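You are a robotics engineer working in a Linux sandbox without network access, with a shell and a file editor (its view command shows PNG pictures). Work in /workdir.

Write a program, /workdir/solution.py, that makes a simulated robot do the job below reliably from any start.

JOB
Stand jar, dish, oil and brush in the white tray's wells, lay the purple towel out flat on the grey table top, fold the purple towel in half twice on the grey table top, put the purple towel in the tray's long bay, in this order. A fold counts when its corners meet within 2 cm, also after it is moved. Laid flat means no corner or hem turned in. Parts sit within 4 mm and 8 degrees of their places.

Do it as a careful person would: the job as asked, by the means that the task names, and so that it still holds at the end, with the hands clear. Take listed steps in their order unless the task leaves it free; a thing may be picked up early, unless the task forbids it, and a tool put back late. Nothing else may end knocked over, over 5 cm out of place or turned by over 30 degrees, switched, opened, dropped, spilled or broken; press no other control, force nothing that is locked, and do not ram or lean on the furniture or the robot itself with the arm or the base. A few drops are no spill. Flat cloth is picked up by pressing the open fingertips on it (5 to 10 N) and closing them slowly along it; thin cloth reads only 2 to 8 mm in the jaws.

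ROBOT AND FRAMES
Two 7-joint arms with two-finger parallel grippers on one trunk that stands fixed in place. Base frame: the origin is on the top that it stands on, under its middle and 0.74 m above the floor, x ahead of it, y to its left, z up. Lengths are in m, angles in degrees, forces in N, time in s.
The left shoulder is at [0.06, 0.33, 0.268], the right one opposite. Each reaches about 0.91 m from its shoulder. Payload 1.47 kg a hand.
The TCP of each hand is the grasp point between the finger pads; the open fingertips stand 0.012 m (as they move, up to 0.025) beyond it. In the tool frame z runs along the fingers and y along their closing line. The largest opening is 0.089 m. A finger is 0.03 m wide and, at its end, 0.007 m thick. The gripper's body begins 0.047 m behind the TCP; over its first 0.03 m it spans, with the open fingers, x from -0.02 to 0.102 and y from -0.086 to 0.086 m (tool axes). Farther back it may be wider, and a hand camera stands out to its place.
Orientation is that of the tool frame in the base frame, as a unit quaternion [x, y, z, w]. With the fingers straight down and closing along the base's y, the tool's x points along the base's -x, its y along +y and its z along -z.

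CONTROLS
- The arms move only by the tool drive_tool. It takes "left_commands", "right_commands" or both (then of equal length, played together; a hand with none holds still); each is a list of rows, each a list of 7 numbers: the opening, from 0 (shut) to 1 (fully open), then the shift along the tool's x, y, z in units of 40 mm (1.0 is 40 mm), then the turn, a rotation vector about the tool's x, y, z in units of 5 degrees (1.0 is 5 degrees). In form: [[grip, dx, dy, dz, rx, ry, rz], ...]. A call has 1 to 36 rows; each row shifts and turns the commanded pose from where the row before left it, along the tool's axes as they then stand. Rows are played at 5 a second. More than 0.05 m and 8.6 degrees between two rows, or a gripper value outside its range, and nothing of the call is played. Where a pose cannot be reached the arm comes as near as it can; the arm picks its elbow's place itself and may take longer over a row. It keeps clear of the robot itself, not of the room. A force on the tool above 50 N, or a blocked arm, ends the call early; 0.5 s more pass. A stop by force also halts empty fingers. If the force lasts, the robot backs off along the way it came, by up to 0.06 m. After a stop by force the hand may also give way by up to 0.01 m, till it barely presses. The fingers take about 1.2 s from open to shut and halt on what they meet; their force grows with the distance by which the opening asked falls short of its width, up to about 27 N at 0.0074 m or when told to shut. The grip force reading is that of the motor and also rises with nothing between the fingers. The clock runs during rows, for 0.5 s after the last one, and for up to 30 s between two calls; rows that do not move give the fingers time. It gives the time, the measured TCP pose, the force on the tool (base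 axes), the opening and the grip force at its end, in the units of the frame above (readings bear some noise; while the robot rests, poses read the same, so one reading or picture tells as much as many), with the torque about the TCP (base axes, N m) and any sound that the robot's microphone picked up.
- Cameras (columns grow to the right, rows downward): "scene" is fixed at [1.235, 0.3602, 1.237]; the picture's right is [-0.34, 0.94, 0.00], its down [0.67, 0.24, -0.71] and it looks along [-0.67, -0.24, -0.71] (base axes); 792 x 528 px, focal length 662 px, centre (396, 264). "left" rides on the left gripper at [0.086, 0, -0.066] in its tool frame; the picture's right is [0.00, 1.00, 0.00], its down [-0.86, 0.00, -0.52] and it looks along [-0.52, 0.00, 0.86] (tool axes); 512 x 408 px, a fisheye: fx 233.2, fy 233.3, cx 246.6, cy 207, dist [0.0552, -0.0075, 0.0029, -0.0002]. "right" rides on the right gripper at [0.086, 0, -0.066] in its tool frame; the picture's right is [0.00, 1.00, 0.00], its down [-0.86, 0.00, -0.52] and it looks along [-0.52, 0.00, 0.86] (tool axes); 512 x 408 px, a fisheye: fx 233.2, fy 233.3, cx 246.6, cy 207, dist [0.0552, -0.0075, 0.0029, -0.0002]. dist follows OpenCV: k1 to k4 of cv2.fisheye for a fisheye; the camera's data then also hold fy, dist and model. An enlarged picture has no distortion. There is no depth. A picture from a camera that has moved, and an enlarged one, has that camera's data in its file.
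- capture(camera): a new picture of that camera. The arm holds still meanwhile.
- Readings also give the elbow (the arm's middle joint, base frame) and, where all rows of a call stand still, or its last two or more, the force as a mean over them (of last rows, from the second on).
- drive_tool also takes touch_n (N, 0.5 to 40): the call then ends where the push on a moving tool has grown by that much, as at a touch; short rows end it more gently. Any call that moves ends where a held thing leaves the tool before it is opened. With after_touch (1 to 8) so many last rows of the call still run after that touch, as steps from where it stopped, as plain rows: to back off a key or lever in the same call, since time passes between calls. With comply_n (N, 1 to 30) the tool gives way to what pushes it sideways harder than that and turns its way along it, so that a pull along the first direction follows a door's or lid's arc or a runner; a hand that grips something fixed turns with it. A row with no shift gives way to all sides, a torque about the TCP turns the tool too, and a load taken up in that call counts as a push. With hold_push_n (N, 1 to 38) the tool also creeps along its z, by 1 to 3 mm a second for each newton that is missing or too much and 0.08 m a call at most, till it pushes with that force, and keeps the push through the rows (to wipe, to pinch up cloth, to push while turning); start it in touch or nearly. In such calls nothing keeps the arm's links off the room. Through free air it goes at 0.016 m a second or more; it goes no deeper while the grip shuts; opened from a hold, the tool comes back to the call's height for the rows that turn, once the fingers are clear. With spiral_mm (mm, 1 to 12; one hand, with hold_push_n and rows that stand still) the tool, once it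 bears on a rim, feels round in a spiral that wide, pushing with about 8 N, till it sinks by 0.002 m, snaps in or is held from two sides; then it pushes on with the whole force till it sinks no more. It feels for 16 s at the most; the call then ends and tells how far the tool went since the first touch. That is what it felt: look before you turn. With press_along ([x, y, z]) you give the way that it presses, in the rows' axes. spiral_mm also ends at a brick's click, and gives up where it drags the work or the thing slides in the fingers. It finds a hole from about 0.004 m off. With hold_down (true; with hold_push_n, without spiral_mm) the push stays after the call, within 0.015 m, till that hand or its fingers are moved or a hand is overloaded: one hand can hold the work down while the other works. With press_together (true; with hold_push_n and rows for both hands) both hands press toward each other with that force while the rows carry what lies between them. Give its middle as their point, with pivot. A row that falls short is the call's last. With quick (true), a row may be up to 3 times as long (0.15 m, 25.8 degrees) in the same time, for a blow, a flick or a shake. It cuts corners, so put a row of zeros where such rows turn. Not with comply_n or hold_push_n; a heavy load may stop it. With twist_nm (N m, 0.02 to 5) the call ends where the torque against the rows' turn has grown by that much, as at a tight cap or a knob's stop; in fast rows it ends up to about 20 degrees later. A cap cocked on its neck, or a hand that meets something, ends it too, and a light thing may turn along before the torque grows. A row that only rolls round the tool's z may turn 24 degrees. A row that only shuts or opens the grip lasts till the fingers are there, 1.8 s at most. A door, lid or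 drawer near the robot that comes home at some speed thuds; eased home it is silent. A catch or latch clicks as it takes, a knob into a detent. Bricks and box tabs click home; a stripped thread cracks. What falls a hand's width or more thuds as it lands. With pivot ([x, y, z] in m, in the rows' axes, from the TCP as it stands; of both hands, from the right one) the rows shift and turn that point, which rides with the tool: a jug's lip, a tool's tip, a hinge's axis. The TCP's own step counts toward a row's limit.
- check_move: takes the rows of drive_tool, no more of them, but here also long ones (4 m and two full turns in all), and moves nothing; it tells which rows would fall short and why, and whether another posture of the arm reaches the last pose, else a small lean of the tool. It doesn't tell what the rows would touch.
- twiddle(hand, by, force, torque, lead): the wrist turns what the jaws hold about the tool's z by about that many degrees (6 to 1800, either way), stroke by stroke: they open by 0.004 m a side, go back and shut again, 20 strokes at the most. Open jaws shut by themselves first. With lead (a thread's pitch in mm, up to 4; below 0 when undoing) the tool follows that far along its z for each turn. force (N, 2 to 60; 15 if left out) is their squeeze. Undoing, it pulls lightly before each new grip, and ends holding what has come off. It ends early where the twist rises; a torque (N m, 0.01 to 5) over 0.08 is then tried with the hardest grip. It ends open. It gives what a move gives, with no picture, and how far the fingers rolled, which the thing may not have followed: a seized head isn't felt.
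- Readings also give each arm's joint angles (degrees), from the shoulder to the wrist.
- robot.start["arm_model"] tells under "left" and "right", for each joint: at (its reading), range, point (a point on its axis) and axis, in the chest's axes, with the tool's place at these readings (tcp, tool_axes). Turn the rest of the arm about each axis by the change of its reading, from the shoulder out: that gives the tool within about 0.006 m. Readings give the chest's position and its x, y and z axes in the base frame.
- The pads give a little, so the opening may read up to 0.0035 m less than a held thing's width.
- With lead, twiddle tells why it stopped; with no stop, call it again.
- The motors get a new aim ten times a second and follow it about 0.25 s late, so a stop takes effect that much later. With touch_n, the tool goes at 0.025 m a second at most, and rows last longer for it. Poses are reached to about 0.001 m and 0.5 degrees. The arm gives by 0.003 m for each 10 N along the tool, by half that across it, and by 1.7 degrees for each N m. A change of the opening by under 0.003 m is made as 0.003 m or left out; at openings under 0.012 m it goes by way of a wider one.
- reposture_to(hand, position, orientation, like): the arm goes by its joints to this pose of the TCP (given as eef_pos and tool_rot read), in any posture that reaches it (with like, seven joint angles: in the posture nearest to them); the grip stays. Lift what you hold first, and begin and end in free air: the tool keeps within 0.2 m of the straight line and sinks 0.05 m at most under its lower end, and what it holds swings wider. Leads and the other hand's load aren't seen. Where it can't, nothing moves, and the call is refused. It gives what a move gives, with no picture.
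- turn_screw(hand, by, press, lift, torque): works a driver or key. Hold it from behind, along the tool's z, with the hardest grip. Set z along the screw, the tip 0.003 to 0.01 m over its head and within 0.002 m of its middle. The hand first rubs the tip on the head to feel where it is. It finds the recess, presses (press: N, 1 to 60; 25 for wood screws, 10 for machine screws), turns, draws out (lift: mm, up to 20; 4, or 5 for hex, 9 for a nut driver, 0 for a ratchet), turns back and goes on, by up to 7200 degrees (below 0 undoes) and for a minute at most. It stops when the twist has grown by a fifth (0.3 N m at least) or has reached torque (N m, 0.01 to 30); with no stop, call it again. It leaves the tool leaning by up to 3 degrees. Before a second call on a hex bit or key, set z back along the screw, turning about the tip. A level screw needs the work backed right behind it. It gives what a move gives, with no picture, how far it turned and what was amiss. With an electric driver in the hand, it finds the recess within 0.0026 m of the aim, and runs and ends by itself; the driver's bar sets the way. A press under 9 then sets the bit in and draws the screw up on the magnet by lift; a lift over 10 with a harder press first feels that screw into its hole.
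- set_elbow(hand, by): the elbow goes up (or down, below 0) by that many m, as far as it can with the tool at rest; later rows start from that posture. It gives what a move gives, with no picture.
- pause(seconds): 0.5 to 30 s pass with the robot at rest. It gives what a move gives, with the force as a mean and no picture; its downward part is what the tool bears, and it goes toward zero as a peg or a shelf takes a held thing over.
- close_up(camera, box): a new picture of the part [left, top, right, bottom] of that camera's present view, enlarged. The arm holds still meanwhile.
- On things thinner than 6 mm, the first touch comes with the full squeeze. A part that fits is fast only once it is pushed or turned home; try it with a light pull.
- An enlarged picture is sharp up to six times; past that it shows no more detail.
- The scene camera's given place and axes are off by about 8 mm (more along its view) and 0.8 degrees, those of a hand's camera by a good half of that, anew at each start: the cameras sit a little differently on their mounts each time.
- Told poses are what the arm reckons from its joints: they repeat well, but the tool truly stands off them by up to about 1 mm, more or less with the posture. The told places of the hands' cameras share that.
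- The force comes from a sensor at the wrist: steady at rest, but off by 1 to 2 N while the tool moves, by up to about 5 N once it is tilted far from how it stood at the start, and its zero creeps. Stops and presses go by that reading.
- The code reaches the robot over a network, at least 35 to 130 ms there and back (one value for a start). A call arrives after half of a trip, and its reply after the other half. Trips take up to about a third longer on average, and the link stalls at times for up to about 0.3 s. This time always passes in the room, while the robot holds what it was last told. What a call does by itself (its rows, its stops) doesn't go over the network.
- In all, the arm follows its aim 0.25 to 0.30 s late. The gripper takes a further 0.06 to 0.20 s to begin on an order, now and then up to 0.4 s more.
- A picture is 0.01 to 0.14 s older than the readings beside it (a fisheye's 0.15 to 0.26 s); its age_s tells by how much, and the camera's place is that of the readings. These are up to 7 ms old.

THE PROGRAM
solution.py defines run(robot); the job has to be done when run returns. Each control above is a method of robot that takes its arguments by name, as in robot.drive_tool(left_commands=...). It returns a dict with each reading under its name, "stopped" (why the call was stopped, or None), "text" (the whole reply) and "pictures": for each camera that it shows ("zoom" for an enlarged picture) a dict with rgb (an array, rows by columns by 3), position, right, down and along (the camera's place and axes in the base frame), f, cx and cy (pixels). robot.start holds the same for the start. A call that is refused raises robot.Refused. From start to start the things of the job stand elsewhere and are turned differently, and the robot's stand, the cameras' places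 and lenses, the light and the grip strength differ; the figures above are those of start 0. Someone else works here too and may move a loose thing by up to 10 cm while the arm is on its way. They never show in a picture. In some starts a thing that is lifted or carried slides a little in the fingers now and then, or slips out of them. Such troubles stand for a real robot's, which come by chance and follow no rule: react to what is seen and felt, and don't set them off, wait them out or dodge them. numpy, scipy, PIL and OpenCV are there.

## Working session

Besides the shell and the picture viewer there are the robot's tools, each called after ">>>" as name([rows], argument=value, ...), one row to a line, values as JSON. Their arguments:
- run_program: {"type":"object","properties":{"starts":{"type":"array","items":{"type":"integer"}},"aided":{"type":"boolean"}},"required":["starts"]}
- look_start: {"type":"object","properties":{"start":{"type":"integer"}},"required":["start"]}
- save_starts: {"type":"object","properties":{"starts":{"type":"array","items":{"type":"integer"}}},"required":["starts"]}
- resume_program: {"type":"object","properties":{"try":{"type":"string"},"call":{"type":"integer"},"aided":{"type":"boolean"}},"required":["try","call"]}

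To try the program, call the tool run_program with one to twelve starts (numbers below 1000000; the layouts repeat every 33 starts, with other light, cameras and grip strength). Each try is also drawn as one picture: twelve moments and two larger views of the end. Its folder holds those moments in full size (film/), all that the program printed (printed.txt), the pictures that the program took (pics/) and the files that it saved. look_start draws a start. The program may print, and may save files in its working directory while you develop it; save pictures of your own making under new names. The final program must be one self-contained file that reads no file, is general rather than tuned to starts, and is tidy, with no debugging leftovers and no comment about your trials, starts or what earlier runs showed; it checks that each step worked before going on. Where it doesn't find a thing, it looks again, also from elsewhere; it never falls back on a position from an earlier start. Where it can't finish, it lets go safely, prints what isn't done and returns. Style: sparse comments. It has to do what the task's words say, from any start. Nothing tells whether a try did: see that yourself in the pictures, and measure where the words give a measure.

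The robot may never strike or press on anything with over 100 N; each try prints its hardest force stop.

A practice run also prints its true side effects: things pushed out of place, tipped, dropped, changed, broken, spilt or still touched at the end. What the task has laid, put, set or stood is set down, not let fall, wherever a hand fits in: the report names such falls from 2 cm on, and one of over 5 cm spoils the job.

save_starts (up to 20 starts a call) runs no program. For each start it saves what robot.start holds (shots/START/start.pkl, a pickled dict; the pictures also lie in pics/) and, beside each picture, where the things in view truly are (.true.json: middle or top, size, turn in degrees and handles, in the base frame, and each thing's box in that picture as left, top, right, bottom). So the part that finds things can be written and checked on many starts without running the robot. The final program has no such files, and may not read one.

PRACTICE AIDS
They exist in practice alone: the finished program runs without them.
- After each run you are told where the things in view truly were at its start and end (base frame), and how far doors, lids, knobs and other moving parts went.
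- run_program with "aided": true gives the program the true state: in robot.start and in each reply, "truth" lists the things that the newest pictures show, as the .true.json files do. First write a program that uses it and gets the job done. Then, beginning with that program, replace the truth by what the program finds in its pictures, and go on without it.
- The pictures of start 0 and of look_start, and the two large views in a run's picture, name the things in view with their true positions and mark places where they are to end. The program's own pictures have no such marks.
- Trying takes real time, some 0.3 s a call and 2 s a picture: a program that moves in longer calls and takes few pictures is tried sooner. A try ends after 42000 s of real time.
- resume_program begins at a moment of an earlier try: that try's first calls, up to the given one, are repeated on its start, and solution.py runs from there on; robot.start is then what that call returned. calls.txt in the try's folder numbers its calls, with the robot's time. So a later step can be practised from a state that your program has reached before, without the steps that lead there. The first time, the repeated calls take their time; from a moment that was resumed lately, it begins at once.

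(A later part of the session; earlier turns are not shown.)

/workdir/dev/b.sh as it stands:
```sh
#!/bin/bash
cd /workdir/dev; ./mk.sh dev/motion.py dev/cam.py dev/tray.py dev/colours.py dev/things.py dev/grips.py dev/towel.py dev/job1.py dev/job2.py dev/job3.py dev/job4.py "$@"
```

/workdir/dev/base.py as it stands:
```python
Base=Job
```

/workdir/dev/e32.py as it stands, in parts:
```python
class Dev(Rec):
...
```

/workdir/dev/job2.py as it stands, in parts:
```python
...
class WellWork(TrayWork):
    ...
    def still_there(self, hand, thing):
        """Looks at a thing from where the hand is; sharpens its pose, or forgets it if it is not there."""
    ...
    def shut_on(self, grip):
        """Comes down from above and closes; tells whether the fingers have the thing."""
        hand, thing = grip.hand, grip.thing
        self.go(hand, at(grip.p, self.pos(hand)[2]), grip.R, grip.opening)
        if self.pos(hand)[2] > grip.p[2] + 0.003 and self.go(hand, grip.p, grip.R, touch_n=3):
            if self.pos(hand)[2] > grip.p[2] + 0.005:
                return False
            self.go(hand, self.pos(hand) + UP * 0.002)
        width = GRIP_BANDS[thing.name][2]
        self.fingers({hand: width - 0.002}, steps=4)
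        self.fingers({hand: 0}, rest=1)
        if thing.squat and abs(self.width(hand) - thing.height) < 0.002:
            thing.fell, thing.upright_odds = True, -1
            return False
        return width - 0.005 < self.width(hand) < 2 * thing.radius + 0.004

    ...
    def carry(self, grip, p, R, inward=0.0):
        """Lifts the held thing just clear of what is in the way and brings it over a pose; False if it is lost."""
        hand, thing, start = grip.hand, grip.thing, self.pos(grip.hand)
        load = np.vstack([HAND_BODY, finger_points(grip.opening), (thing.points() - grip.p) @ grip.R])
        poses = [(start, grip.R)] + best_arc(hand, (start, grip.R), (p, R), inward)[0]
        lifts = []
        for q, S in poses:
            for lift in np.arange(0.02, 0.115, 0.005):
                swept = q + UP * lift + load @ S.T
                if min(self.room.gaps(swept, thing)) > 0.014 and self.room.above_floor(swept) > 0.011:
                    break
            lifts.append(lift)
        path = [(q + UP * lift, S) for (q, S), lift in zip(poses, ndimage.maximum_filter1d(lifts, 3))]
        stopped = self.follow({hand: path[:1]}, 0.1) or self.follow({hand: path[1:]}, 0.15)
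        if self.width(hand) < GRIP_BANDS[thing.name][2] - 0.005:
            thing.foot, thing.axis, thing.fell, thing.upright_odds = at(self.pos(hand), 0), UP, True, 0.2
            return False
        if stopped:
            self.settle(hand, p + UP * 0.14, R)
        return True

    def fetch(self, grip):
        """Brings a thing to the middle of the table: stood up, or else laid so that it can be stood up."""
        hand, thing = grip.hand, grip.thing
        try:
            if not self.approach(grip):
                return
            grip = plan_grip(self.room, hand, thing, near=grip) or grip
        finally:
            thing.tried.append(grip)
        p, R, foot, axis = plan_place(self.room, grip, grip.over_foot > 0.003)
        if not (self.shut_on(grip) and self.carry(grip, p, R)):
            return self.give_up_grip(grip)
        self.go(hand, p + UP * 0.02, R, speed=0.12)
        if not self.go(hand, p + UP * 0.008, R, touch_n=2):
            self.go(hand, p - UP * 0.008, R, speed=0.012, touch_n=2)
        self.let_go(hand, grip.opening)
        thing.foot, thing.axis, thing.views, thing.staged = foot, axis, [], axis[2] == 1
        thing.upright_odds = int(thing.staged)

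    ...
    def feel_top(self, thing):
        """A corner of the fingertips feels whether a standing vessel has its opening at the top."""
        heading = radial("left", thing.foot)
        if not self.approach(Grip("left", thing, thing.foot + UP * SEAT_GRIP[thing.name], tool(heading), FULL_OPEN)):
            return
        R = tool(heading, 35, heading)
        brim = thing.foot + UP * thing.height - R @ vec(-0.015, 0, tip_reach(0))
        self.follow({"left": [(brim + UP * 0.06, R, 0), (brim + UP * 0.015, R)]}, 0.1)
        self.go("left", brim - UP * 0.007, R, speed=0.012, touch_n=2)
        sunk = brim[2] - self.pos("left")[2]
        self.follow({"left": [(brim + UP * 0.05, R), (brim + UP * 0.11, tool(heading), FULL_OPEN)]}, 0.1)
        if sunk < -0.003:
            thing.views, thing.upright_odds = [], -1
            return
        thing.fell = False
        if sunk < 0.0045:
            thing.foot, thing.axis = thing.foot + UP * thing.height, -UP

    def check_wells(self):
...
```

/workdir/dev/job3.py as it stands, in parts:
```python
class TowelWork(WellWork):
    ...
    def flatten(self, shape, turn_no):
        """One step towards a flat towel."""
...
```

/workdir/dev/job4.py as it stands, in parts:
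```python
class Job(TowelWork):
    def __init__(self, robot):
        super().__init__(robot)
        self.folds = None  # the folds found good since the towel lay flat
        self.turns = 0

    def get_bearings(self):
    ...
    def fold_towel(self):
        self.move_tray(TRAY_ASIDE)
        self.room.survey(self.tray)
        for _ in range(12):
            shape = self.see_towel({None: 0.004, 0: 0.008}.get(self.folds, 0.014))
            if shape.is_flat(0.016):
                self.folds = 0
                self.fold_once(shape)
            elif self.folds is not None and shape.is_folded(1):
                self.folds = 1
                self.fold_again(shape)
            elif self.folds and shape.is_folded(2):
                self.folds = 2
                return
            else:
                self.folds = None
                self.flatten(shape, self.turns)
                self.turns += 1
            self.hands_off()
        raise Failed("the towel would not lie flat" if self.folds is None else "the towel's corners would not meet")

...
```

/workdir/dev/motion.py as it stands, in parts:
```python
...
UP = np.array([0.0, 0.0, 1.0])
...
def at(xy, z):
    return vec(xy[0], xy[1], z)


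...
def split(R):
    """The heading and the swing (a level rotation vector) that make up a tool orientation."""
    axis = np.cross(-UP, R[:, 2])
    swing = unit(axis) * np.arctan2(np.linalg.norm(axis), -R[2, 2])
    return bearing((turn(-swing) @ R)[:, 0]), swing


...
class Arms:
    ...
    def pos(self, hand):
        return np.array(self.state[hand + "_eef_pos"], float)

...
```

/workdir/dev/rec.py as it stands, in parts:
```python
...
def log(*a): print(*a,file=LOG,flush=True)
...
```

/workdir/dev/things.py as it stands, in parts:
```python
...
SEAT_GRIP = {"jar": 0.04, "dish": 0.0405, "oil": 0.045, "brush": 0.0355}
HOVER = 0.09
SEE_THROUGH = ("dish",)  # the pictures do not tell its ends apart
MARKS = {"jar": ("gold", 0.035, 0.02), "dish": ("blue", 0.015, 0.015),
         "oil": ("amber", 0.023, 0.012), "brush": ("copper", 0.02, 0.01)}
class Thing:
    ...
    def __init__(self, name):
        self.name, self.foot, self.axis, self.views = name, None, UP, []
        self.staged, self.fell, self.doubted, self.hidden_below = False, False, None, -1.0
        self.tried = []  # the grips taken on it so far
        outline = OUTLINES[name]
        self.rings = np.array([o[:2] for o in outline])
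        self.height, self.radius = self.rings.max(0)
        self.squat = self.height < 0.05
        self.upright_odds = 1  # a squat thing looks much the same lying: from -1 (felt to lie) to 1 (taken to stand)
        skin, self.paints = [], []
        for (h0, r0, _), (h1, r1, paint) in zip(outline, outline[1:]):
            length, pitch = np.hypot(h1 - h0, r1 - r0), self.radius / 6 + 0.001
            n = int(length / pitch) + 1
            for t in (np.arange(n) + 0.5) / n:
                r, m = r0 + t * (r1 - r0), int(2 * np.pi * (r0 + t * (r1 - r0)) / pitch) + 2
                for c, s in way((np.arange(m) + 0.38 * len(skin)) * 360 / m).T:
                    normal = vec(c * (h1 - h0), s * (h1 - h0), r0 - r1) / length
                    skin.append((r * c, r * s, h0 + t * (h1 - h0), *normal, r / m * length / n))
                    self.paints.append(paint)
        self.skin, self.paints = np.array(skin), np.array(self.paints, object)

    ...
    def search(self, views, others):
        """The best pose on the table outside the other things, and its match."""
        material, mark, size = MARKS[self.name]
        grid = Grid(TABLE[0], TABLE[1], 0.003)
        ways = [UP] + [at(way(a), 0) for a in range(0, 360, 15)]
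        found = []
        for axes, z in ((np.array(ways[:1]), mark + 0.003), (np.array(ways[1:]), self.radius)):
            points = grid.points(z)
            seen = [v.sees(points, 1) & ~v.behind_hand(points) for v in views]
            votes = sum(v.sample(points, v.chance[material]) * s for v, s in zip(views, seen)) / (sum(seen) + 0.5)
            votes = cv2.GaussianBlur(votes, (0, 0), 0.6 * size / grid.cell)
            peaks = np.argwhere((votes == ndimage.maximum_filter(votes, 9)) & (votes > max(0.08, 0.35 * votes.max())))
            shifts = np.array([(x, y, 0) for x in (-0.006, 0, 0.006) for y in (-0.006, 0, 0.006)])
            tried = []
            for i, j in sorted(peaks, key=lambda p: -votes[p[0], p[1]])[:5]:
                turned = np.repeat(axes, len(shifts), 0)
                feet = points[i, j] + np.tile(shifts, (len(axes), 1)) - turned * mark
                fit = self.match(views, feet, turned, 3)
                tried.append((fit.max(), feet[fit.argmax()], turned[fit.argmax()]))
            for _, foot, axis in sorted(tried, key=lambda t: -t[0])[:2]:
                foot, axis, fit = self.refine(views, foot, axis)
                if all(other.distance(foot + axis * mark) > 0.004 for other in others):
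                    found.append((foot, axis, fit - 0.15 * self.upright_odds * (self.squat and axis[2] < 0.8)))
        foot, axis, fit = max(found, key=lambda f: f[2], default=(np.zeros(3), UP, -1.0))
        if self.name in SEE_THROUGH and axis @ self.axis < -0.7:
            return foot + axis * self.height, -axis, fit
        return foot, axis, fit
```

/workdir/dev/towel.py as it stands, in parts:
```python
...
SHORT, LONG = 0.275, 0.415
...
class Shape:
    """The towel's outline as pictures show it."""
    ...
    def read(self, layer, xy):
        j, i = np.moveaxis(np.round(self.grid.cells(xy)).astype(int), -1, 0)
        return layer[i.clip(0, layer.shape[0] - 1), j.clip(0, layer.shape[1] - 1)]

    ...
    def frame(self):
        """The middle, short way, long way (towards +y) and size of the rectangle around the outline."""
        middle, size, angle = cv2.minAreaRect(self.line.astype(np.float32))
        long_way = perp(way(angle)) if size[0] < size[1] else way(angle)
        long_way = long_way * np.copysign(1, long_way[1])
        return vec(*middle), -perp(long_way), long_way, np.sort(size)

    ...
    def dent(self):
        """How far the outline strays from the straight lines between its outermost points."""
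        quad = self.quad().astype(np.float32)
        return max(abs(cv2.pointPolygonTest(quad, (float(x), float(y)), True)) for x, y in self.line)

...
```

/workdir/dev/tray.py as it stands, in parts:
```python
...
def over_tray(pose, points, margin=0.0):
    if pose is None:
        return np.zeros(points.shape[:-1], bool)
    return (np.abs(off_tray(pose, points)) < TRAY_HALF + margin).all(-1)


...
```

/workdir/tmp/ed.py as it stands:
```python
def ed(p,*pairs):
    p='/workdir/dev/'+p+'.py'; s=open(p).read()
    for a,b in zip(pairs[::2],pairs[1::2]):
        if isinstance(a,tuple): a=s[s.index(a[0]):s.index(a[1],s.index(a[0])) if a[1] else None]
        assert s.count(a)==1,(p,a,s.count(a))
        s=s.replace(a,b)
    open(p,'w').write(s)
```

```bash
cd /workdir; cat > tmp/e.py <<'E'
exec(open('/workdir/tmp/ed.py').read())
ed('things','''        self.upright_odds = 1  # a squat thing looks much the same lying: from -1 (felt to lie) to 1 (taken to stand)
''','''        self.upright_bonus = SURELY  # a squat thing looks much the same lying, so what is known of it counts too
''','fit - 0.15 * self.upright_odds *','fit - self.upright_bonus *','HOVER = 0.09\n','HOVER = 0.09\nSURELY = 0.15\n')
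ed('job2','thing.fell, thing.upright_odds = True, -1','thing.fell, thing.upright_bonus = True, -SURELY',
'''            thing.foot, thing.axis, thing.fell, thing.upright_odds = at(self.pos(hand), 0), UP, True, 0.2
''','''            thing.foot, thing.axis, thing.fell = at(self.pos(hand), 0), UP, True
            thing.upright_bonus = 0.055 if over_tray(self.tray, thing.foot) else 0.015
''','thing.upright_odds = int(thing.staged)','thing.upright_bonus = SURELY * thing.staged',
'''            thing.views, thing.upright_odds = [], -1
            return
        thing.fell = False
        if sunk < 0.0045:
            thing.foot, thing.axis = thing.foot + UP * thing.height, -UP
''','''            thing.views, thing.upright_bonus = [], -SURELY
        elif self.still_there("left", thing):
            thing.fell = False
            if sunk < 0.004:
                thing.foot, thing.axis = thing.foot + UP * thing.height, -UP
''')
E
python3 tmp/e.py; grep -n odds dev/*.py | head; cat dev/towel.py; cat tmp/f1.py; python3 tmp/f1.py '0[67][0789]_*'
```

```text
dev/v4.py:2:    th.foot,th.fell,th.upright_odds=vec(0.48,0.13,0),True,0


# ---------------------------------------------------------------- the towel

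SHORT, LONG = 0.275, 0.415
LAYOUT = vec(0.432, 0.02)
HEAP_PLACE = vec(0.45, -0.06)
CORNER_IN = 0.024
CLEAN = 2.5
PLY_SHIFT = 0.008  # the inner ply of a second fold comes out longer


class Corner:
    def __init__(self, p, edges, flaw):
        self.p, self.edges, self.flaw = p, edges, flaw

    def edge_to(self, goal):
        """Of the corner's two edges the one that leads towards a place, and its normal into the cloth."""
        along, other = sorted(self.edges, key=lambda e: -e @ (goal[:2] - self.p))
        return along, perp(along) * np.sign(perp(along) @ other)


class Shape:
    """The towel's outline as pictures show it."""

    grid = Grid((0.0, -0.72), (0.72, 0.6), 0.001)

    def __init__(self, views, z):
        self.views, self.z = views, z
        points = self.grid.points(z)
        seen = [v.sees(points, 2) & ~v.behind_hand(points) for v in views]
        purple = [s & (v.sample(points, v.purple) > 0.5) for v, s in zip(views, seen)]
        bare = np.any([s & ~p for s, p in zip(seen, purple)], axis=0)
        self.raised = np.any(purple, axis=0) & bare
        mask = ndimage.binary_closing(ndimage.binary_opening(np.any(purple, axis=0) & ~bare, iterations=2), iterations=5)
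        contours = cv2.findContours(mask.astype(np.uint8), cv2.RETR_EXTERNAL, cv2.CHAIN_APPROX_NONE)[0]
        contour = max(contours, key=cv2.contourArea, default=np.zeros((1, 1, 2), np.int32))
        self.mask = cv2.fillPoly(np.zeros(mask.shape, np.uint8), [contour], 1) > 0
        self.cover = self.mask.sum() * self.grid.cell ** 2 / (SHORT * LONG)
        self.whole = self.cover > 0.07 and np.any(seen, axis=0)[ndimage.binary_dilation(self.mask, iterations=4)].all()
        line = ndimage.gaussian_filter1d(self.grid.metres(contour[:, 0]), 1.0, axis=0, mode="wrap")
        length = np.r_[0, np.cumsum(np.linalg.norm(np.diff(line, axis=0), axis=1))]
        self.line = np.column_stack([np.interp(np.arange(0, length[-1] + 1e-6, 0.002), length, c) for c in line.T])
        self.middle = (self.line.min(0) + self.line.max(0)) / 2
        self.radius = np.linalg.norm(self.line - self.middle, axis=1).max()

    def read(self, layer, xy):
        j, i = np.moveaxis(np.round(self.grid.cells(xy)).astype(int), -1, 0)
        return layer[i.clip(0, layer.shape[0] - 1), j.clip(0, layer.shape[1] - 1)]

    def corners(self):
        """Sharp, square places of the outline that lie on the table, the cleanest first."""
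        line, n = self.line, len(self.line)
        parallax = cv2.GaussianBlur(self.raised.astype(np.float32), (0, 0), 0.009 / self.grid.cell)
        found = []
        for i in range(n):
            sides = [line[(i + s * np.arange(3, 24)) % n] for s in (1, -1)]
            a, b = (unit(s[8] - s[0]) for s in sides)
            if abs(a @ b) > 0.75 or not self.read(self.mask, line[i] + 0.01 * unit(a + b)):
                continue
            tip = sides[0][0] + a * ((sides[1][0] - sides[0][0]) @ perp(b)) / (a @ perp(b))
            runs = [np.sum(np.maximum.accumulate(np.abs((s - s[0]) @ perp(e))) < 0.002) for s, e in zip(sides, (a, b))]
            a, b = (unit(s[max(r - 1, 8)] - s[0]) for s, r in zip(sides, runs))
            flaw = abs(a @ b) / 0.4 + np.linalg.norm(tip - line[i]) / 0.004 + (42 - sum(runs)) / 20
            found.append(Corner((tip + line[i]) / 2, (a, b), flaw + self.read(parallax, line[i]) / 0.1))
        best = []
        for corner in sorted(found, key=lambda c: c.flaw):
            if all(np.linalg.norm(corner.p - c.p) > 0.025 for c in best):
                best.append(corner)
        return best

    def frame(self):
        """The middle, short way, long way (towards +y) and size of the rectangle around the outline."""
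        middle, size, angle = cv2.minAreaRect(self.line.astype(np.float32))
        long_way = perp(way(angle)) if size[0] < size[1] else way(angle)
        long_way = long_way * np.copysign(1, long_way[1])
        return vec(*middle), -perp(long_way), long_way, np.sort(size)

    def quad(self):
        """The outline's four outermost points: near and far at the right end, far and near at the left."""
        _, short_way, long_way, _ = self.frame()
        return np.array([self.line[np.argmax(self.line @ (a * short_way + b * long_way))]
                         for a, b in ((-1, -1), (1, -1), (1, 1), (-1, 1))])

    def sides(self):
        quad = self.quad()
        return np.linalg.norm(np.roll(quad, -1, 0) - quad, axis=1)

    def dent(self):
        """How far the outline strays from the straight lines between its outermost points."""
        quad = self.quad().astype(np.float32)
        return max(abs(cv2.pointPolygonTest(quad, (float(x), float(y)), True)) for x, y in self.line)

    def is_flat(self, slack):
        return (self.whole and np.abs(self.sides() + 0.004 - (SHORT, LONG) * 2).max() < slack and self.dent() < slack
                and sum(c.flaw < CLEAN + 0.5 for c in self.corners()) >= 4)

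    def is_folded(self, times):
        excess = self.frame()[3] - (SHORT / 2, LONG / times)
        allowed = (0.013, 0.025) if times == 1 else (0.024, 0.016)
        return self.whole and excess.min() > -0.008 and np.all(excess < allowed) and self.dent() < 0.022

    def pairs(self):
        """Corners that may share a long edge, the left one first and the likeliest pair first."""
        corners = [c for c in self.corners() if c.flaw < CLEAN]
        found = []
        for a in corners:
            for b in corners:
                span = np.linalg.norm(b.p - a.p)
                if a.p[1] > b.p[1] and (0.33 if self.cover > 0.6 else 0.1) < span < LONG + 0.02:
                    (ea, na), (eb, nb) = a.edge_to(b.p), b.edge_to(a.p)
                    aim = (ea - eb) @ (b.p - a.p) / span / 2
                    found.append((a.flaw + b.flaw + 10 * abs(LONG - span) + 15 * (1 - aim) - 2 * (na @ nb), a, b))
        return [pair[1:] for pair in sorted(found, key=lambda f: f[0])]


class Pinch:
    """Takes an edge of the towel: one finger pins the cloth, the other sweeps the edge up against it."""

    # how far in it pins, first and last opening, height of the cloth, greatest lean; a harder squeeze leaves a kink
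    KINDS = {"corner": (0.03, 0.048, 0, 0.004, 20), "heap": (0.04, 0.06, 0, 0.007, 20),
             "one ply": (0.04, 0.056, 0.003, 0.004, 20), "two plies": (0.055, 0.073, 0.01, 0.007, 30),
             "crease": (0.036, 0.06, 0.0115, 0.015, 20)}

    def __init__(self, kind, edge, inward, heading, run_in=(0, 0)):
        self.inward, self.heading, self.run_in = inward, heading, at(run_in, 0)
        self.depth, self.opening, self.shut, self.pile, self.lean = self.KINDS[kind]
        self.fold = max(self.shut + 0.002, 0.008)
        self.edge, self.spot = edge, edge + inward * self.depth
        self.held = self.spot - inward * self.fold / 2

    @classmethod
    def at_corner(cls, hand, corner, goal):
        along, inward = corner.edge_to(goal)
        heading = bearing(along)
        if abs(wrap(heading - radial(hand, corner.p))) > 135:
            heading += 180
        pinch = cls("corner", corner.p + along * CORNER_IN, inward, heading, run_in=0.018 * (along + inward))
        if not pinch.possible(hand):
            pinch.lean = 4
        return pinch

    def closing(self):
        return [self.opening] * 2 + list(np.linspace(self.opening, self.shut, 10)) + [self.shut] * 2

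    def pose(self, opening, height=0.001):
        """Leans so that the outer fingertip runs on the table while the inner one rests on the cloth."""
        opening = max(opening, self.fold)
        lean = min(np.degrees(np.arcsin(min(1, self.pile / (opening + 0.007)))), self.lean)
        R = tool(self.heading, lean, bearing(self.inward))
        pin = at(self.spot, (opening + 0.007) * np.sin(np.radians(lean)) + height)
        return pin - R[:, 1] * np.sign(R[:2, 1] @ self.inward) * opening / 2 - R[:, 2] * tip_reach(opening), R

    def possible(self, hand):
        outer = self.spot - self.inward * (self.opening + 0.004)
        p, R = self.pose(self.opening)
        poses = (self.pose(0), (p - self.run_in, R), (at(p - self.run_in, 0.16), R))
        return np.all(outer < TABLE[1]) and np.all(outer > TABLE[0]) and all(in_reach(hand, *q) for q in poses)


def tips_at(xy, z, R):
    """The pose that has the shut fingertips at a place."""
    return at(xy, z) - R[:, 2] * 0.025, R
import glob,re,sys,numpy as np
for d in [q for a in sys.argv[1:] for q in sorted(glob.glob('/workdir/runs/'+a))]:
    L=open(d+'/log.txt').read().split('\n')
    T=lambda l: np.array(eval(re.findall(r'TRUE (\[\[.*?\]\])',l)[0]))
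    for i,l in enumerate(L):
        if l.startswith('FLAT') and 'square' not in ''.join(L[i:i+6]):
            j=next((k for k in range(i,len(L)) if L[k].startswith('outline')),None)
            if j is None or 'TRUE' not in L[j]: continue
            A,B=T(L[i-1]),T(L[j]); o=[np.argmax(A[:,:2]@w) for w in ((-1,-1),(1,-1),(1,1),(-1,1))]; A,B=A[o],B[o]
            f=lambda v:','.join(map(str,v))
            print(d[14:17],d.split('start')[1],''.join(map(str,o)),'z',f(A[:,2]),'nR',f((B-A)[0,:2]),'nL',f((B-A)[3,:2]),'gapR',f(B[1]-B[0]),'gapL',f(B[2]-B[3]),'w',*re.findall(r' w (\S+?)/',''.join(L[i:j]))[:2])
060 1 3210 z 3,3,9,3 nR 3,1 nL 7,1 gapR 0,-8,11 gapL -12,-15,4 w 4.8 5.7
060 15 3210 z 3,3,9,3 nR 4,0 nL 6,0 gapR 1,-7,11 gapL -3,-11,6 w 6.3 5.6
060 17 3210 z 3,3,9,3 nR 2,2 nL 7,1 gapR 4,-12,11 gapL -11,-19,3 w 3.2 6.1
060 18 3210 z 3,3,9,3 nR 6,2 nL 5,1 gapR 1,-4,11 gapL -5,-10,5 w 4.7 6.0
060 2 3210 z 3,3,8,3 nR 2,1 nL 6,2 gapR 4,-9,11 gapL -10,-14,4 w 4.4 6.0
060 20 3210 z 3,3,6,3 nR 2,3 nL 9,3 gapR 6,-11,11 gapL -11,-20,3 w 3.6 6.0
060 21 3210 z 3,3,3,3 nR 4,2 nL 6,1 gapR 0,-9,11 gapL -9,-15,19 w 5.5 6.0
060 23 3210 z 3,3,3,3 nR 3,1 nL -3,-5 gapR 1,-5,11 gapL -1,-12,12 w 6.4 6.0
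060 4 3210 z 3,3,7,3 nR 0,0 nL 3,-3 gapR 0,-8,13 gapL -4,-11,6 w 4.9 5.7
060 5 3210 z 3,3,8,3 nR 2,2 nL 6,2 gapR 3,-11,11 gapL -11,-17,4 w 4.4 6.1
060 6 3210 z 3,3,3,3 nR 3,-1 nL 3,-1 gapR -3,-6,12 gapL -9,-13,14 w 5.6 5.9
068 0 3210 z 3,3,8,3 nR 3,2 nL 6,1 gapR 3,-8,11 gapL -3,-10,5 w 4.1 6.0
068 1 3210 z 3,3,9,3 nR 4,1 nL 8,2 gapR 1,-7,11 gapL -3,-12,6 w 3.3 5.7
068 10 3210 z 3,3,9,3 nR 0,1 nL 7,-1 gapR 4,-8,12 gapL 7,-12,6 w 5.5 6.0
068 12 3210 z 3,3,3,3 nR 4,1 nL 3,-1 gapR -2,-5,11 gapL -3,-10,15 w 6.1 6.1
068 2 3210 z 3,3,7,3 nR 1,2 nL 7,1 gapR 7,-10,12 gapL -5,-14,5 w 4.4 6.0
068 22 3210 z 3,3,3,3 nR 3,0 nL 4,0 gapR 0,-6,11 gapL -2,-9,15 w 6.1 6.1
068 31 3210 z 3,3,9,3 nR 3,1 nL 7,1 gapR 2,-6,11 gapL -3,-11,6 w 4.4 6.1
068 4 3210 z 3,3,9,3 nR 3,3 nL 6,2 gapR 4,-8,11 gapL -3,-12,6 w 3.5 5.7
068 5 3210 z 3,3,7,3 nR 4,1 nL 6,1 gapR 2,-8,12 gapL 0,-15,6 w 4.4 5.4
068 6 3210 z 3,3,3,3 nR 4,-1 nL 2,-1 gapR 1,-5,11 gapL 0,-10,15 w 5.9 5.9
068 7 3210 z 3,3,3,3 nR 2,1 nL 5,0 gapR 2,-7,11 gapL -2,-10,16 w 6.0 6.0
068 9 3210 z 3,3,9,3 nR 3,3 nL 5,2 gapR 4,-8,11 gapL 1,-13,6 w 4.7 6.0
069 11 3210 z 3,3,3,3 nR 5,1 nL 6,-1 gapR 2,-9,11 gapL 0,-12,18 w 5.6 5.6
069 13 3210 z 3,3,3,3 nR 3,0 nL 4,0 gapR 3,-5,12 gapL -1,-9,17 w 5.7 5.7
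069 15 3210 z 3,3,8,3 nR 6,-1 nL 6,-2 gapR -3,-8,11 gapL -1,-11,6 w 4.3 5.6
069 17 0123 z 3,8,3,3 nR -6,1 nL 9,0 gapR 12,-5,5 gapL -8,-9,12 w 6.1 5.1
069 18 3210 z 3,3,8,3 nR 3,2 nL 8,3 gapR -2,-5,11 gapL -4,-11,5 w 4.0 6.0
069 6 3210 z 3,3,9,3 nR 1,-1 nL 5,-2 gapR -1,-6,13 gapL -3,-12,6 w 5.0 5.6
069 7 3210 z 3,3,8,3 nR 2,1 nL 6,1 gapR 5,-7,10 gapL -3,-13,6 w 4.4 6.0
070 11 3210 z 3,3,9,3 nR 6,-1 nL 7,-1 gapR 2,-9,11 gapL -1,-12,6 w 3.6 5.6
070 17 3210 z 3,3,7,5 nR 5,0 nL 5,0 gapR 3,-6,12 gapL -2,-11,5 w 5.1 6.1
070 20 3210 z 3,3,8,3 nR -1,1 nL 4,-2 gapR 6,-8,11 gapL 1,-12,6 w 5.3 6.0
070 21 3210 z 3,3,7,3 nR 2,0 nL 5,1 gapR 5,-7,13 gapL -1,-13,6 w 5.3 5.5
070 22 3210 z 3,3,10,3 nR 3,0 nL 1,-1 gapR 4,-6,11 gapL 0,-11,6 w 4.3 6.1
070 23 3210 z 3,3,12,3 nR -4,14 nL 9,9 gapR -17,-13,6 gapL -69,-27,0 w 6.0 6.0
070 23 2301 z 6,3,3,8 nR 5,0 nL 7,0 gapR 0,-6,11 gapL -15,-11,13 w 6.0 6.0
070 25 3210 z 3,3,8,3 nR 2,1 nL 7,1 gapR 5,-10,11 gapL -3,-14,6 w 4.5 5.8
070 26 3210 z 3,3,3,3 nR 4,1 nL 5,1 gapR 3,-7,11 gapL 0,-12,19 w 5.5 5.9
070 6 3210 z 3,3,8,3 nR 3,0 nL 5,0 gapR 0,-2,11 gapL -1,-8,6 w 4.0 5.9
070 6 2301 z 5,8,7,9 nR -1,0 nL 8,0 gapR 7,-6,2 gapL -12,-8,11 w 5.9 5.9
```

```bash
cd /workdir; cat > tmp/f2.py <<'E'
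import glob,re,sys,numpy as np
R=[]
for d in [q for a in sys.argv[1:] for q in sorted(glob.glob('/workdir/runs/'+a))]:
    L=open(d+'/log.txt').read().split('\n')
    T=lambda l: np.array(eval(re.findall(r'TRUE (\[\[.*?\]\])',l)[0]))
    S=lambda l: (eval(re.findall(r'size (\[.*?\])',l)[0]),eval(re.findall(r'sides (\[.*?\])',l)[0]),int(re.findall(r'dent (\d+)',l)[0]))
    for i,l in enumerate(L):
        if l.startswith('ONCE'):
            js=[k for k in range(i,len(L)) if L[k].startswith('outline')]
            if len(js)<2: continue
            j=js[1] if js[1]==js[0]+1 else js[0]; C=T(L[j])[:,:2]; E=T(L[js[-1]])[:,:2]; a,b=S(L[i-1]),S(L[j])
            pw=lambda C:[int(np.linalg.norm(C[p]-C[q])) for p,q in((0,1),(2,3),(0,3),(1,2))]
            sp=lambda C:int(np.linalg.norm(C[:,None]-C[None],axis=-1).max())
            R.append((sp(E),'%s %2s once %s ends %s | twice %s dent %d | pairs %s sp %d end %s %d'%(d[14:17],d.split('start')[1],a[0],a[1][::2],b[0],b[2],max(pw(C)),sp(C),max(pw(E)),sp(E))))
for r in sorted(R): print(r[1].replace(', ',','))
E
python3 tmp/f2.py '069_*' '070_*'
```

```text
069 11 once [142,426] ends [130,138] | twice [143,212] dent 7 | pairs 9 sp 9 end 9 9
069 18 once [143,428] ends [136,136] | twice [147,214] dent 5 | pairs 5 sp 7 end 8 9
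070 17 once [142,426] ends [132,133] | twice [147,213] dent 4 | pairs 6 sp 7 end 9 9
070 22 once [141,426] ends [132,129] | twice [148,214] dent 6 | pairs 6 sp 7 end 9 9
070 25 once [143,427] ends [132,132] | twice [147,213] dent 6 | pairs 9 sp 9 end 8 9
069  7 once [143,425] ends [131,131] | twice [146,213] dent 6 | pairs 8 sp 8 end 8 10
069 15 once [141,426] ends [133,127] | twice [148,209] dent 6 | pairs 8 sp 9 end 10 10
070 11 once [140,425] ends [130,131] | twice [144,211] dent 5 | pairs 9 sp 9 end 9 10
069 13 once [143,426] ends [132,135] | twice [148,212] dent 8 | pairs 9 sp 13 end 13 13
070 20 once [140,425] ends [130,129] | twice [147,213] dent 6 | pairs 10 sp 12 end 9 13
070 21 once [140,426] ends [132,129] | twice [151,212] dent 7 | pairs 7 sp 8 end 7 13
069  6 once [141,428] ends [134,130] | twice [150,214] dent 7 | pairs 6 sp 9 end 13 15
070 26 once [145,427] ends [132,135] | twice [148,211] dent 7 | pairs 10 sp 10 end 16 16
070  6 once [142,427] ends [134,133] | twice [199,270] dent 48 | pairs 216 sp 216 end 18 18
070  6 once [144,431] ends [124,137] | twice [148,215] dent 6 | pairs 14 sp 14 end 18 18
070 23 once [143,430] ends [134,138] | twice [147,222] dent 7 | pairs 19 sp 19 end 19 19
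069 17 once [142,429] ends [131,135] | twice [147,212] dent 12 | pairs 21 sp 23 end 23 24
```

```bash
cd /workdir; sed -n '/^FLAT/,$p' runs/070_start23/log.txt | grep -vE "sharp|REP" | sed -n 2,26p | sed -E 's/\| TRUE.*//; s/ [0-9]+s [0-9]+m\]/]/; s/sides \[[^]]*\]//; s/miss \[[^]]*\]//g' | cut -c1-130
```

```text
 pinch [432] True left [568, 200] hd -87 w 6.0/9 dz -1 right [585, -167] hd 93 w 6.0/10 dz -2
 moved cloth [434] True left w 5.2/8  right w 5.6/10 
outline [446]  cover 0.55 size [166, 429]  dent 15 [2 e0]1.0 [1 e5]1.5 x1.9 x2.5 [0 e8]3.7 
 slide [117, -75] -17
outline [459]  cover 0.55 size [168, 432]  dent 19 [2 e0]1.0 [1 e2]1.3 x2.5 x2.9 [0 e6]3.0 
 pinch [467] True left [308, 87] hd -75 w 7.6/19 dz -2 right [387, -238] hd 98 w 7.6/3 dz 1
!! [468] drive_tool stopped in row 2 (right hand): the held thing left the tool; the commanded pose is now the measured one []
 moved cloth [468] False left w 5.2/14  right w 0.0/15 
 laid 0.000
outline [480]  cover 0.55 size [170, 434]  dent 14 [1 e2]1.3 [2 e2]1.6 x2.6 x2.9 [0 e6]3.0 
 pinch [488] True left [301, 93] hd -77 w 7.2/15 dz -2 right [397, -233] hd 101 w 1.6/2 dz 1
!! [489] drive_tool stopped in row 2 (right hand): the held thing left the tool; the commanded pose is now the measured one []
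 moved cloth [489] False left w 5.2/18  right w 0.4/0 
 laid 0.000
outline [501]  cover 0.56 size [170, 434]  dent 12 [1 e2]1.0 [2 e4]2.1 x2.6 x2.8 [0 e5]2.9 
 pinch [509] True left [295, 95] hd -77 w 8.4/9 dz -2 right [400, -232] hd 107 w 3.6/2 dz 2
!! [511] drive_tool stopped in row 10 (right hand): the held thing left the tool; the commanded pose is now the measured one []
 moved cloth [511] False left w 6.4/5  right w 0.0/16 
 laid 0.000
outline [523]  cover 0.39 size [171, 356]  dent 40 [2 e1]0.9 [3 e1]1.1 x2.1 x2.7 x2.8 
outline [529]  cover 0.38 size [171, 353]  dent 38 [2 e1]1.0 [3 e2]1.7 x2.2 x2.6 x2.7 
 slide [1, -126] -45
outline [542]  cover 0.38 size [171, 362]  dent 55 [2 e1]1.1 [0 e2]1.1 [3 e2]1.3 x2.9 x3.5 
 pinch [548] True left [595, 77] hd 358 w 4.0/20 dz -2
 moved cloth [550] True left w 3.2/20 
```

```bash
cd /workdir; cat > tmp/e.py <<'E'
exec(open('/workdir/tmp/ed.py').read())
ed('towel','''    def pairs(self):''','''    def is_neat(self):
        """Whether the twice folded towel has its corners together with room to spare."""
        return np.all(self.frame()[3] - (SHORT / 2, LONG / 2) < (0.018, 0.011)) and self.dent() < 0.0105

    def pairs(self):''')
ed('job4','elif self.folds and shape.is_folded(2):','elif self.folds and shape.is_folded(2) and (shape.is_neat() or self.turns > 5):',
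'''                self.folds = None
                self.flatten(shape, self.turns)
''','''                misfolded, self.folds = self.folds is not None and shape.cover < 0.7, None
                (self.unravel if misfolded else self.flatten)(shape, self.turns)
''','for _ in range(12):','for _ in range(14):')
E
python3 tmp/e.py; cat > dev/v6.py <<'E'
ITEMS=False
FORCE={}
def vary(A,k): A.k=k; FORCE[1+(k%3>0)]=1
_if=Shape.is_folded
def is_folded(s,t):
    r=_if(s,t)
    if r and FORCE.pop(t,0): log('FORCED',t); return False
    if r and t==2: log('NEAT',s.is_neat())
    return r
Shape.is_folded=is_folded
Dev.tidy_up=lambda A:None
E
dev/b.sh dev/base.py dev/rec.py dev/e32.py dev/v6.py
```

```text
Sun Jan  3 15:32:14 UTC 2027
```

>>> run_program(starts=[0,1,4,9,12,14,16,27], aided=true)

```text
start 0: the program crashed; ended at 0 s after 0 calls; force stops 0; side effects: none; picture: runs/076_start0/film.png
truly, at the start (base frame, m): manicure tray middle [0.312, 0.238, 0.009], turned -98.0 degrees; hand cream jar middle [0.237, -0.255, 0.024], turned 22.0 degrees; dappen dish middle [0.228, -0.388, 0.02], turned -107.0 degrees; cuticle oil bottle middle [0.316, -0.495, 0.044], turned 0.0 degrees; dust brush middle [0.199, -0.51, 0.013], turned -85.0 degrees; purple towel middle [0.48, -0.365, 0.022], its own corners [[0.4, -0.291, 0.027], [0.607, -0.33, 0.004], [0.48, -0.478, 0.003], [0.477, -0.289, 0.007]], 27% lying open; grey table top top [0.225, -0.05, 0.0], turned 90.0 degrees; tray's long bay top [0.276, 0.243, 0.004], turned -98.0 degrees
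truly, at the end (base frame, m): manicure tray middle [0.312, 0.238, 0.009], turned -98.0 degrees; hand cream jar middle [0.237, -0.255, 0.024], turned 22.0 degrees; dappen dish middle [0.228, -0.388, 0.02], turned -107.0 degrees; cuticle oil bottle middle [0.316, -0.495, 0.044], turned 0.0 degrees; dust brush middle [0.199, -0.51, 0.013], turned -85.0 degrees; purple towel middle [0.48, -0.365, 0.022], its own corners [[0.4, -0.291, 0.027], [0.607, -0.33, 0.004], [0.48, -0.478, 0.003], [0.477, -0.289, 0.007]], 27% lying open; grey table top top [0.225, -0.05, 0.0], turned 90.0 degrees; tray's long bay top [0.276, 0.243, 0.004], turned -98.0 degrees
Traceback (most recent call last):
  File "solution.py", line 1946, in run
    A=Dev(robot); A.limit=LIMIT
                          ^^^^^
NameError: name 'LIMIT' is not defined

start 1: the program crashed; ended at 0 s after 0 calls; force stops 0; side effects: none; picture: runs/076_start1/film.png
truly, at the start (base frame, m): manicure tray middle [0.381, 0.318, 0.009], turned 128.0 degrees; hand cream jar middle [0.305, -0.239, 0.024], turned 135.0 degrees; dappen dish middle [0.221, -0.237, 0.019], turned -144.0 degrees; cuticle oil bottle middle [0.24, -0.321, 0.044], turned -180.0 degrees; dust brush middle [0.353, -0.425, 0.012], turned 86.0 degrees; purple towel middle [0.481, -0.392, 0.022], its own corners [[0.407, -0.31, 0.027], [0.61, -0.367, 0.004], [0.471, -0.505, 0.003], [0.484, -0.315, 0.007]], 27% lying open; grey table top top [0.225, -0.05, 0.0], turned 90.0 degrees; tray's long bay top [0.41, 0.34, 0.004], turned 128.0 degrees; care board middle [0.265, -0.37, 0.003], turned 90.0 degrees
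truly, at the end (base frame, m): manicure tray middle [0.381, 0.318, 0.009], turned 128.0 degrees; hand cream jar middle [0.305, -0.239, 0.024], turned 135.0 degrees; dappen dish middle [0.221, -0.237, 0.019], turned -144.0 degrees; cuticle oil bottle middle [0.24, -0.321, 0.044], turned -180.0 degrees; dust brush middle [0.353, -0.425, 0.012], turned 86.0 degrees; purple towel middle [0.481, -0.392, 0.022], its own corners [[0.407, -0.31, 0.027], [0.61, -0.367, 0.004], [0.471, -0.505, 0.003], [0.484, -0.315, 0.007]], 27% lying open; grey table top top [0.225, -0.05, 0.0], turned 90.0 degrees; tray's long bay top [0.41, 0.34, 0.004], turned 128.0 degrees; care board middle [0.265, -0.37, 0.003], turned 90.0 degrees
Traceback (most recent call last):
  File "solution.py", line 1946, in run
    A=Dev(robot); A.limit=LIMIT
                          ^^^^^
NameError: name 'LIMIT' is not defined

start 4: the program crashed; ended at 0 s after 0 calls; force stops 0; side effects: none; picture: runs/076_start4/film.png
truly, at the start (base frame, m): manicure tray middle [0.322, 0.293, 0.009], turned -109.0 degrees; hand cream jar middle [0.225, -0.28, 0.025], turned 108.0 degrees; dappen dish middle [0.232, -0.465, 0.02], turned 86.0 degrees; cuticle oil bottle middle [0.21, -0.355, 0.044], turned 161.0 degrees; dust brush middle [0.296, -0.449, 0.044], turned -155.0 degrees; purple towel middle [0.451, -0.332, 0.022], its own corners [[0.358, -0.274, 0.027], [0.57, -0.274, 0.004], [0.472, -0.444, 0.003], [0.434, -0.258, 0.007]], 27% lying open; grey table top top [0.225, -0.05, 0.0], turned 90.0 degrees; tray's long bay top [0.288, 0.304, 0.004], turned -109.0 degrees
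truly, at the end (base frame, m): manicure tray middle [0.322, 0.293, 0.009], turned -109.0 degrees; hand cream jar middle [0.225, -0.28, 0.025], turned 108.0 degrees; dappen dish middle [0.232, -0.465, 0.02], turned 86.0 degrees; cuticle oil bottle middle [0.21, -0.355, 0.044], turned 161.0 degrees; dust brush middle [0.296, -0.449, 0.044], turned -155.0 degrees; purple towel middle [0.451, -0.332, 0.022], its own corners [[0.358, -0.274, 0.027], [0.57, -0.274, 0.004], [0.472, -0.444, 0.003], [0.434, -0.258, 0.007]], 27% lying open; grey table top top [0.225, -0.05, 0.0], turned 90.0 degrees; tray's long bay top [0.288, 0.304, 0.004], turned -109.0 degrees
Traceback (most recent call last):
  File "solution.py", line 1946, in run
    A=Dev(robot); A.limit=LIMIT
                          ^^^^^
NameError: name 'LIMIT' is not defined

start 9: the program crashed; ended at 0 s after 0 calls; force stops 0; side effects: none; picture: runs/076_start9/film.png
truly, at the start (base frame, m): manicure tray middle [0.366, 0.306, 0.009], turned -130.0 degrees; hand cream jar middle [0.224, -0.309, 0.025], turned 15.0 degrees; dappen dish middle [0.245, -0.386, 0.021], turned 177.0 degrees; cuticle oil bottle middle [0.181, -0.524, 0.013], turned -90.0 degrees; dust brush middle [0.318, -0.395, 0.038], turned -108.0 degrees; purple towel middle [0.48, -0.375, 0.022], its own corners [[0.395, -0.306, 0.027], [0.605, -0.331, 0.004], [0.488, -0.488, 0.003], [0.472, -0.299, 0.007]], 27% lying open; grey table top top [0.225, -0.05, 0.0], turned 90.0 degrees; tray's long bay top [0.338, 0.329, 0.004], turned -130.0 degrees; care board middle [0.26, -0.381, 0.003], turned 94.0 degrees
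truly, at the end (base frame, m): manicure tray middle [0.366, 0.306, 0.009], turned -130.0 degrees; hand cream jar middle [0.224, -0.309, 0.025], turned 15.0 degrees; dappen dish middle [0.245, -0.386, 0.021], turned 177.0 degrees; cuticle oil bottle middle [0.181, -0.524, 0.013], turned -90.0 degrees; dust brush middle [0.318, -0.395, 0.038], turned -108.0 degrees; purple towel middle [0.48, -0.375, 0.022], its own corners [[0.395, -0.306, 0.027], [0.605, -0.331, 0.004], [0.488, -0.488, 0.003], [0.472, -0.299, 0.007]], 27% lying open; grey table top top [0.225, -0.05, 0.0], turned 90.0 degrees; tray's long bay top [0.338, 0.329, 0.004], turned -130.0 degrees; care board middle [0.26, -0.381, 0.003], turned 94.0 degrees
Traceback (most recent call last):
  File "solution.py", line 1946, in run
    A=Dev(robot); A.limit=LIMIT
                          ^^^^^
NameError: name 'LIMIT' is not defined

start 12: the program crashed; ended at 0 s after 0 calls; force stops 0; side effects: none; picture: runs/076_start12/film.png
truly, at the start (base frame, m): manicure tray middle [0.436, 0.254, 0.009], turned -1.0 degrees; hand cream jar middle [0.244, -0.257, 0.025], turned 124.0 degrees; dappen dish middle [0.214, -0.489, 0.02], turned -167.0 degrees; cuticle oil bottle middle [0.3, -0.347, 0.044], turned 16.0 degrees; dust brush middle [0.308, -0.413, 0.038], turned -156.0 degrees; purple towel middle [0.466, -0.383, 0.022], its own corners [[0.399, -0.296, 0.027], [0.597, -0.37, 0.004], [0.446, -0.495, 0.003], [0.476, -0.308, 0.007]], 27% lying open; grey table top top [0.225, -0.05, 0.0], turned 90.0 degrees; tray's long bay top [0.436, 0.218, 0.004], turned -1.0 degrees; care board middle [0.261, -0.364, 0.003], turned 79.0 degrees
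truly, at the end (base frame, m): manicure tray middle [0.436, 0.254, 0.009], turned -1.0 degrees; hand cream jar middle [0.244, -0.257, 0.025], turned 124.0 degrees; dappen dish middle [0.214, -0.489, 0.02], turned -167.0 degrees; cuticle oil bottle middle [0.3, -0.347, 0.044], turned 16.0 degrees; dust brush middle [0.308, -0.413, 0.038], turned -156.0 degrees; purple towel middle [0.466, -0.383, 0.022], its own corners [[0.399, -0.296, 0.027], [0.597, -0.37, 0.004], [0.446, -0.495, 0.003], [0.476, -0.308, 0.007]], 27% lying open; grey table top top [0.225, -0.05, 0.0], turned 90.0 degrees; tray's long bay top [0.436, 0.218, 0.004], turned -1.0 degrees; care board middle [0.261, -0.364, 0.003], turned 79.0 degrees
Traceback (most recent call last):
  File "solution.py", line 1946, in run
    A=Dev(robot); A.limit=LIMIT
                          ^^^^^
NameError: name 'LIMIT' is not defined

start 14: the program crashed; ended at 0 s after 0 calls; force stops 0; side effects: none; picture: runs/076_start14/film.png
truly, at the start (base frame, m): manicure tray middle [0.393, 0.223, 0.009], turned -100.0 degrees; hand cream jar middle [0.292, -0.235, 0.025], turned 140.0 degrees; dappen dish middle [0.239, -0.367, 0.021], turned 35.0 degrees; cuticle oil bottle middle [0.356, -0.312, 0.013], turned -75.0 degrees; dust brush middle [0.309, -0.501, 0.012], turned 8.0 degrees; purple towel middle [0.475, -0.396, 0.022], its own corners [[0.413, -0.305, 0.027], [0.607, -0.389, 0.004], [0.45, -0.506, 0.003], [0.489, -0.321, 0.007]], 27% lying open; grey table top top [0.225, -0.05, 0.0], turned 90.0 degrees; tray's long bay top [0.358, 0.229, 0.004], turned -100.0 degrees
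truly, at the end (base frame, m): manicure tray middle [0.393, 0.223, 0.009], turned -100.0 degrees; hand cream jar middle [0.292, -0.235, 0.025], turned 140.0 degrees; dappen dish middle [0.239, -0.367, 0.021], turned 35.0 degrees; cuticle oil bottle middle [0.356, -0.312, 0.013], turned -75.0 degrees; dust brush middle [0.309, -0.501, 0.012], turned 8.0 degrees; purple towel middle [0.475, -0.396, 0.022], its own corners [[0.413, -0.305, 0.027], [0.607, -0.389, 0.004], [0.45, -0.506, 0.003], [0.489, -0.321, 0.007]], 27% lying open; grey table top top [0.225, -0.05, 0.0], turned 90.0 degrees; tray's long bay top [0.358, 0.229, 0.004], turned -100.0 degrees
Traceback (most recent call last):
  File "solution.py", line 1946, in run
    A=Dev(robot); A.limit=LIMIT
                          ^^^^^
NameError: name 'LIMIT' is not defined

start 16: the program crashed; ended at 0 s after 0 calls; force stops 0; side effects: none; picture: runs/076_start16/film.png
truly, at the start (base frame, m): manicure tray middle [0.358, 0.274, 0.009], turned -3.0 degrees; hand cream jar middle [0.298, -0.252, 0.025], turned 14.0 degrees; dappen dish middle [0.228, -0.389, 0.02], turned 1.0 degrees; cuticle oil bottle middle [0.245, -0.446, 0.044], turned -143.0 degrees; dust brush middle [0.224, -0.29, 0.044], turned 95.0 degrees; purple towel middle [0.458, -0.433, 0.022], its own corners [[0.394, -0.344, 0.027], [0.59, -0.423, 0.004], [0.436, -0.544, 0.003], [0.47, -0.358, 0.007]], 27% lying open; grey table top top [0.225, -0.05, 0.0], turned 90.0 degrees; tray's long bay top [0.355, 0.238, 0.004], turned -3.0 degrees; care board middle [0.276, -0.356, 0.003], turned 97.0 degrees
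truly, at the end (base frame, m): manicure tray middle [0.358, 0.274, 0.009], turned -3.0 degrees; hand cream jar middle [0.298, -0.252, 0.025], turned 14.0 degrees; dappen dish middle [0.228, -0.389, 0.02], turned 1.0 degrees; cuticle oil bottle middle [0.245, -0.446, 0.044], turned -143.0 degrees; dust brush middle [0.224, -0.29, 0.044], turned 95.0 degrees; purple towel middle [0.458, -0.433, 0.022], its own corners [[0.394, -0.344, 0.027], [0.59, -0.423, 0.004], [0.436, -0.544, 0.003], [0.47, -0.358, 0.007]], 27% lying open; grey table top top [0.225, -0.05, 0.0], turned 90.0 degrees; tray's long bay top [0.355, 0.238, 0.004], turned -3.0 degrees; care board middle [0.276, -0.356, 0.003], turned 97.0 degrees
Traceback (most recent call last):
  File "solution.py", line 1946, in run
    A=Dev(robot); A.limit=LIMIT
                          ^^^^^
NameError: name 'LIMIT' is not defined

start 27: the program crashed; ended at 0 s after 0 calls; force stops 0; side effects: none; picture: runs/076_start27/film.png
truly, at the start (base frame, m): manicure tray middle [0.314, 0.195, 0.009], turned -82.0 degrees; hand cream jar middle [0.247, -0.271, 0.025], turned 167.0 degrees; dappen dish middle [0.221, -0.358, 0.019], turned 116.0 degrees; cuticle oil bottle middle [0.307, -0.391, 0.044], turned -162.0 degrees; dust brush middle [0.304, -0.503, 0.038], turned 114.0 degrees; purple towel middle [0.44, -0.302, 0.022], its own corners [[0.355, -0.234, 0.027], [0.565, -0.258, 0.004], [0.448, -0.415, 0.003], [0.432, -0.226, 0.007]], 27% lying open; grey table top top [0.225, -0.05, 0.0], turned 90.0 degrees; tray's long bay top [0.278, 0.19, 0.004], turned -82.0 degrees; care board middle [0.277, -0.352, 0.003], turned 81.0 degrees
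truly, at the end (base frame, m): manicure tray middle [0.314, 0.195, 0.009], turned -82.0 degrees; hand cream jar middle [0.247, -0.271, 0.025], turned 167.0 degrees; dappen dish middle [0.221, -0.358, 0.019], turned 116.0 degrees; cuticle oil bottle middle [0.307, -0.391, 0.044], turned -162.0 degrees; dust brush middle [0.304, -0.503, 0.038], turned 114.0 degrees; purple towel middle [0.44, -0.302, 0.022], its own corners [[0.355, -0.234, 0.027], [0.565, -0.258, 0.004], [0.448, -0.415, 0.003], [0.432, -0.226, 0.007]], 27% lying open; grey table top top [0.225, -0.05, 0.0], turned 90.0 degrees; tray's long bay top [0.278, 0.19, 0.004], turned -82.0 degrees; care board middle [0.277, -0.352, 0.003], turned 81.0 degrees
Traceback (most recent call last):
  File "solution.py", line 1946, in run
    A=Dev(robot); A.limit=LIMIT
                          ^^^^^
NameError: name 'LIMIT' is not defined
```

```bash
cd /workdir; python3 tmp/f1.py '076_*' | cut -d' ' -f2,3,10-; python3 tmp/f2.py '076_*' | sed 's/ ends [^|]*//; s/^076//'; for r in runs/076_*; do echo ${r#*start} $(grep -oE "^FORCED .|^NEAT .|^FLAT|^ONCE| unravel| slide| square| laid ....|^!! failed.*|cloth.*False|pinch.*False" $r/log.txt | sed -E 's/ \[.*\] False/-F/' | cut -c1-70); done
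```

```text
0
1
12
14
16
27
4
9
```

```bash
cd /workdir; sed -i 's/^ITEMS=False/ITEMS=False; LIMIT=2500/' dev/v6.py; dev/b.sh dev/base.py dev/rec.py dev/e32.py dev/v6.py; grep -n "^ITEMS" solution.py
```

```text
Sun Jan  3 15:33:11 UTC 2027
1957:ITEMS=False; LIMIT=2500
```

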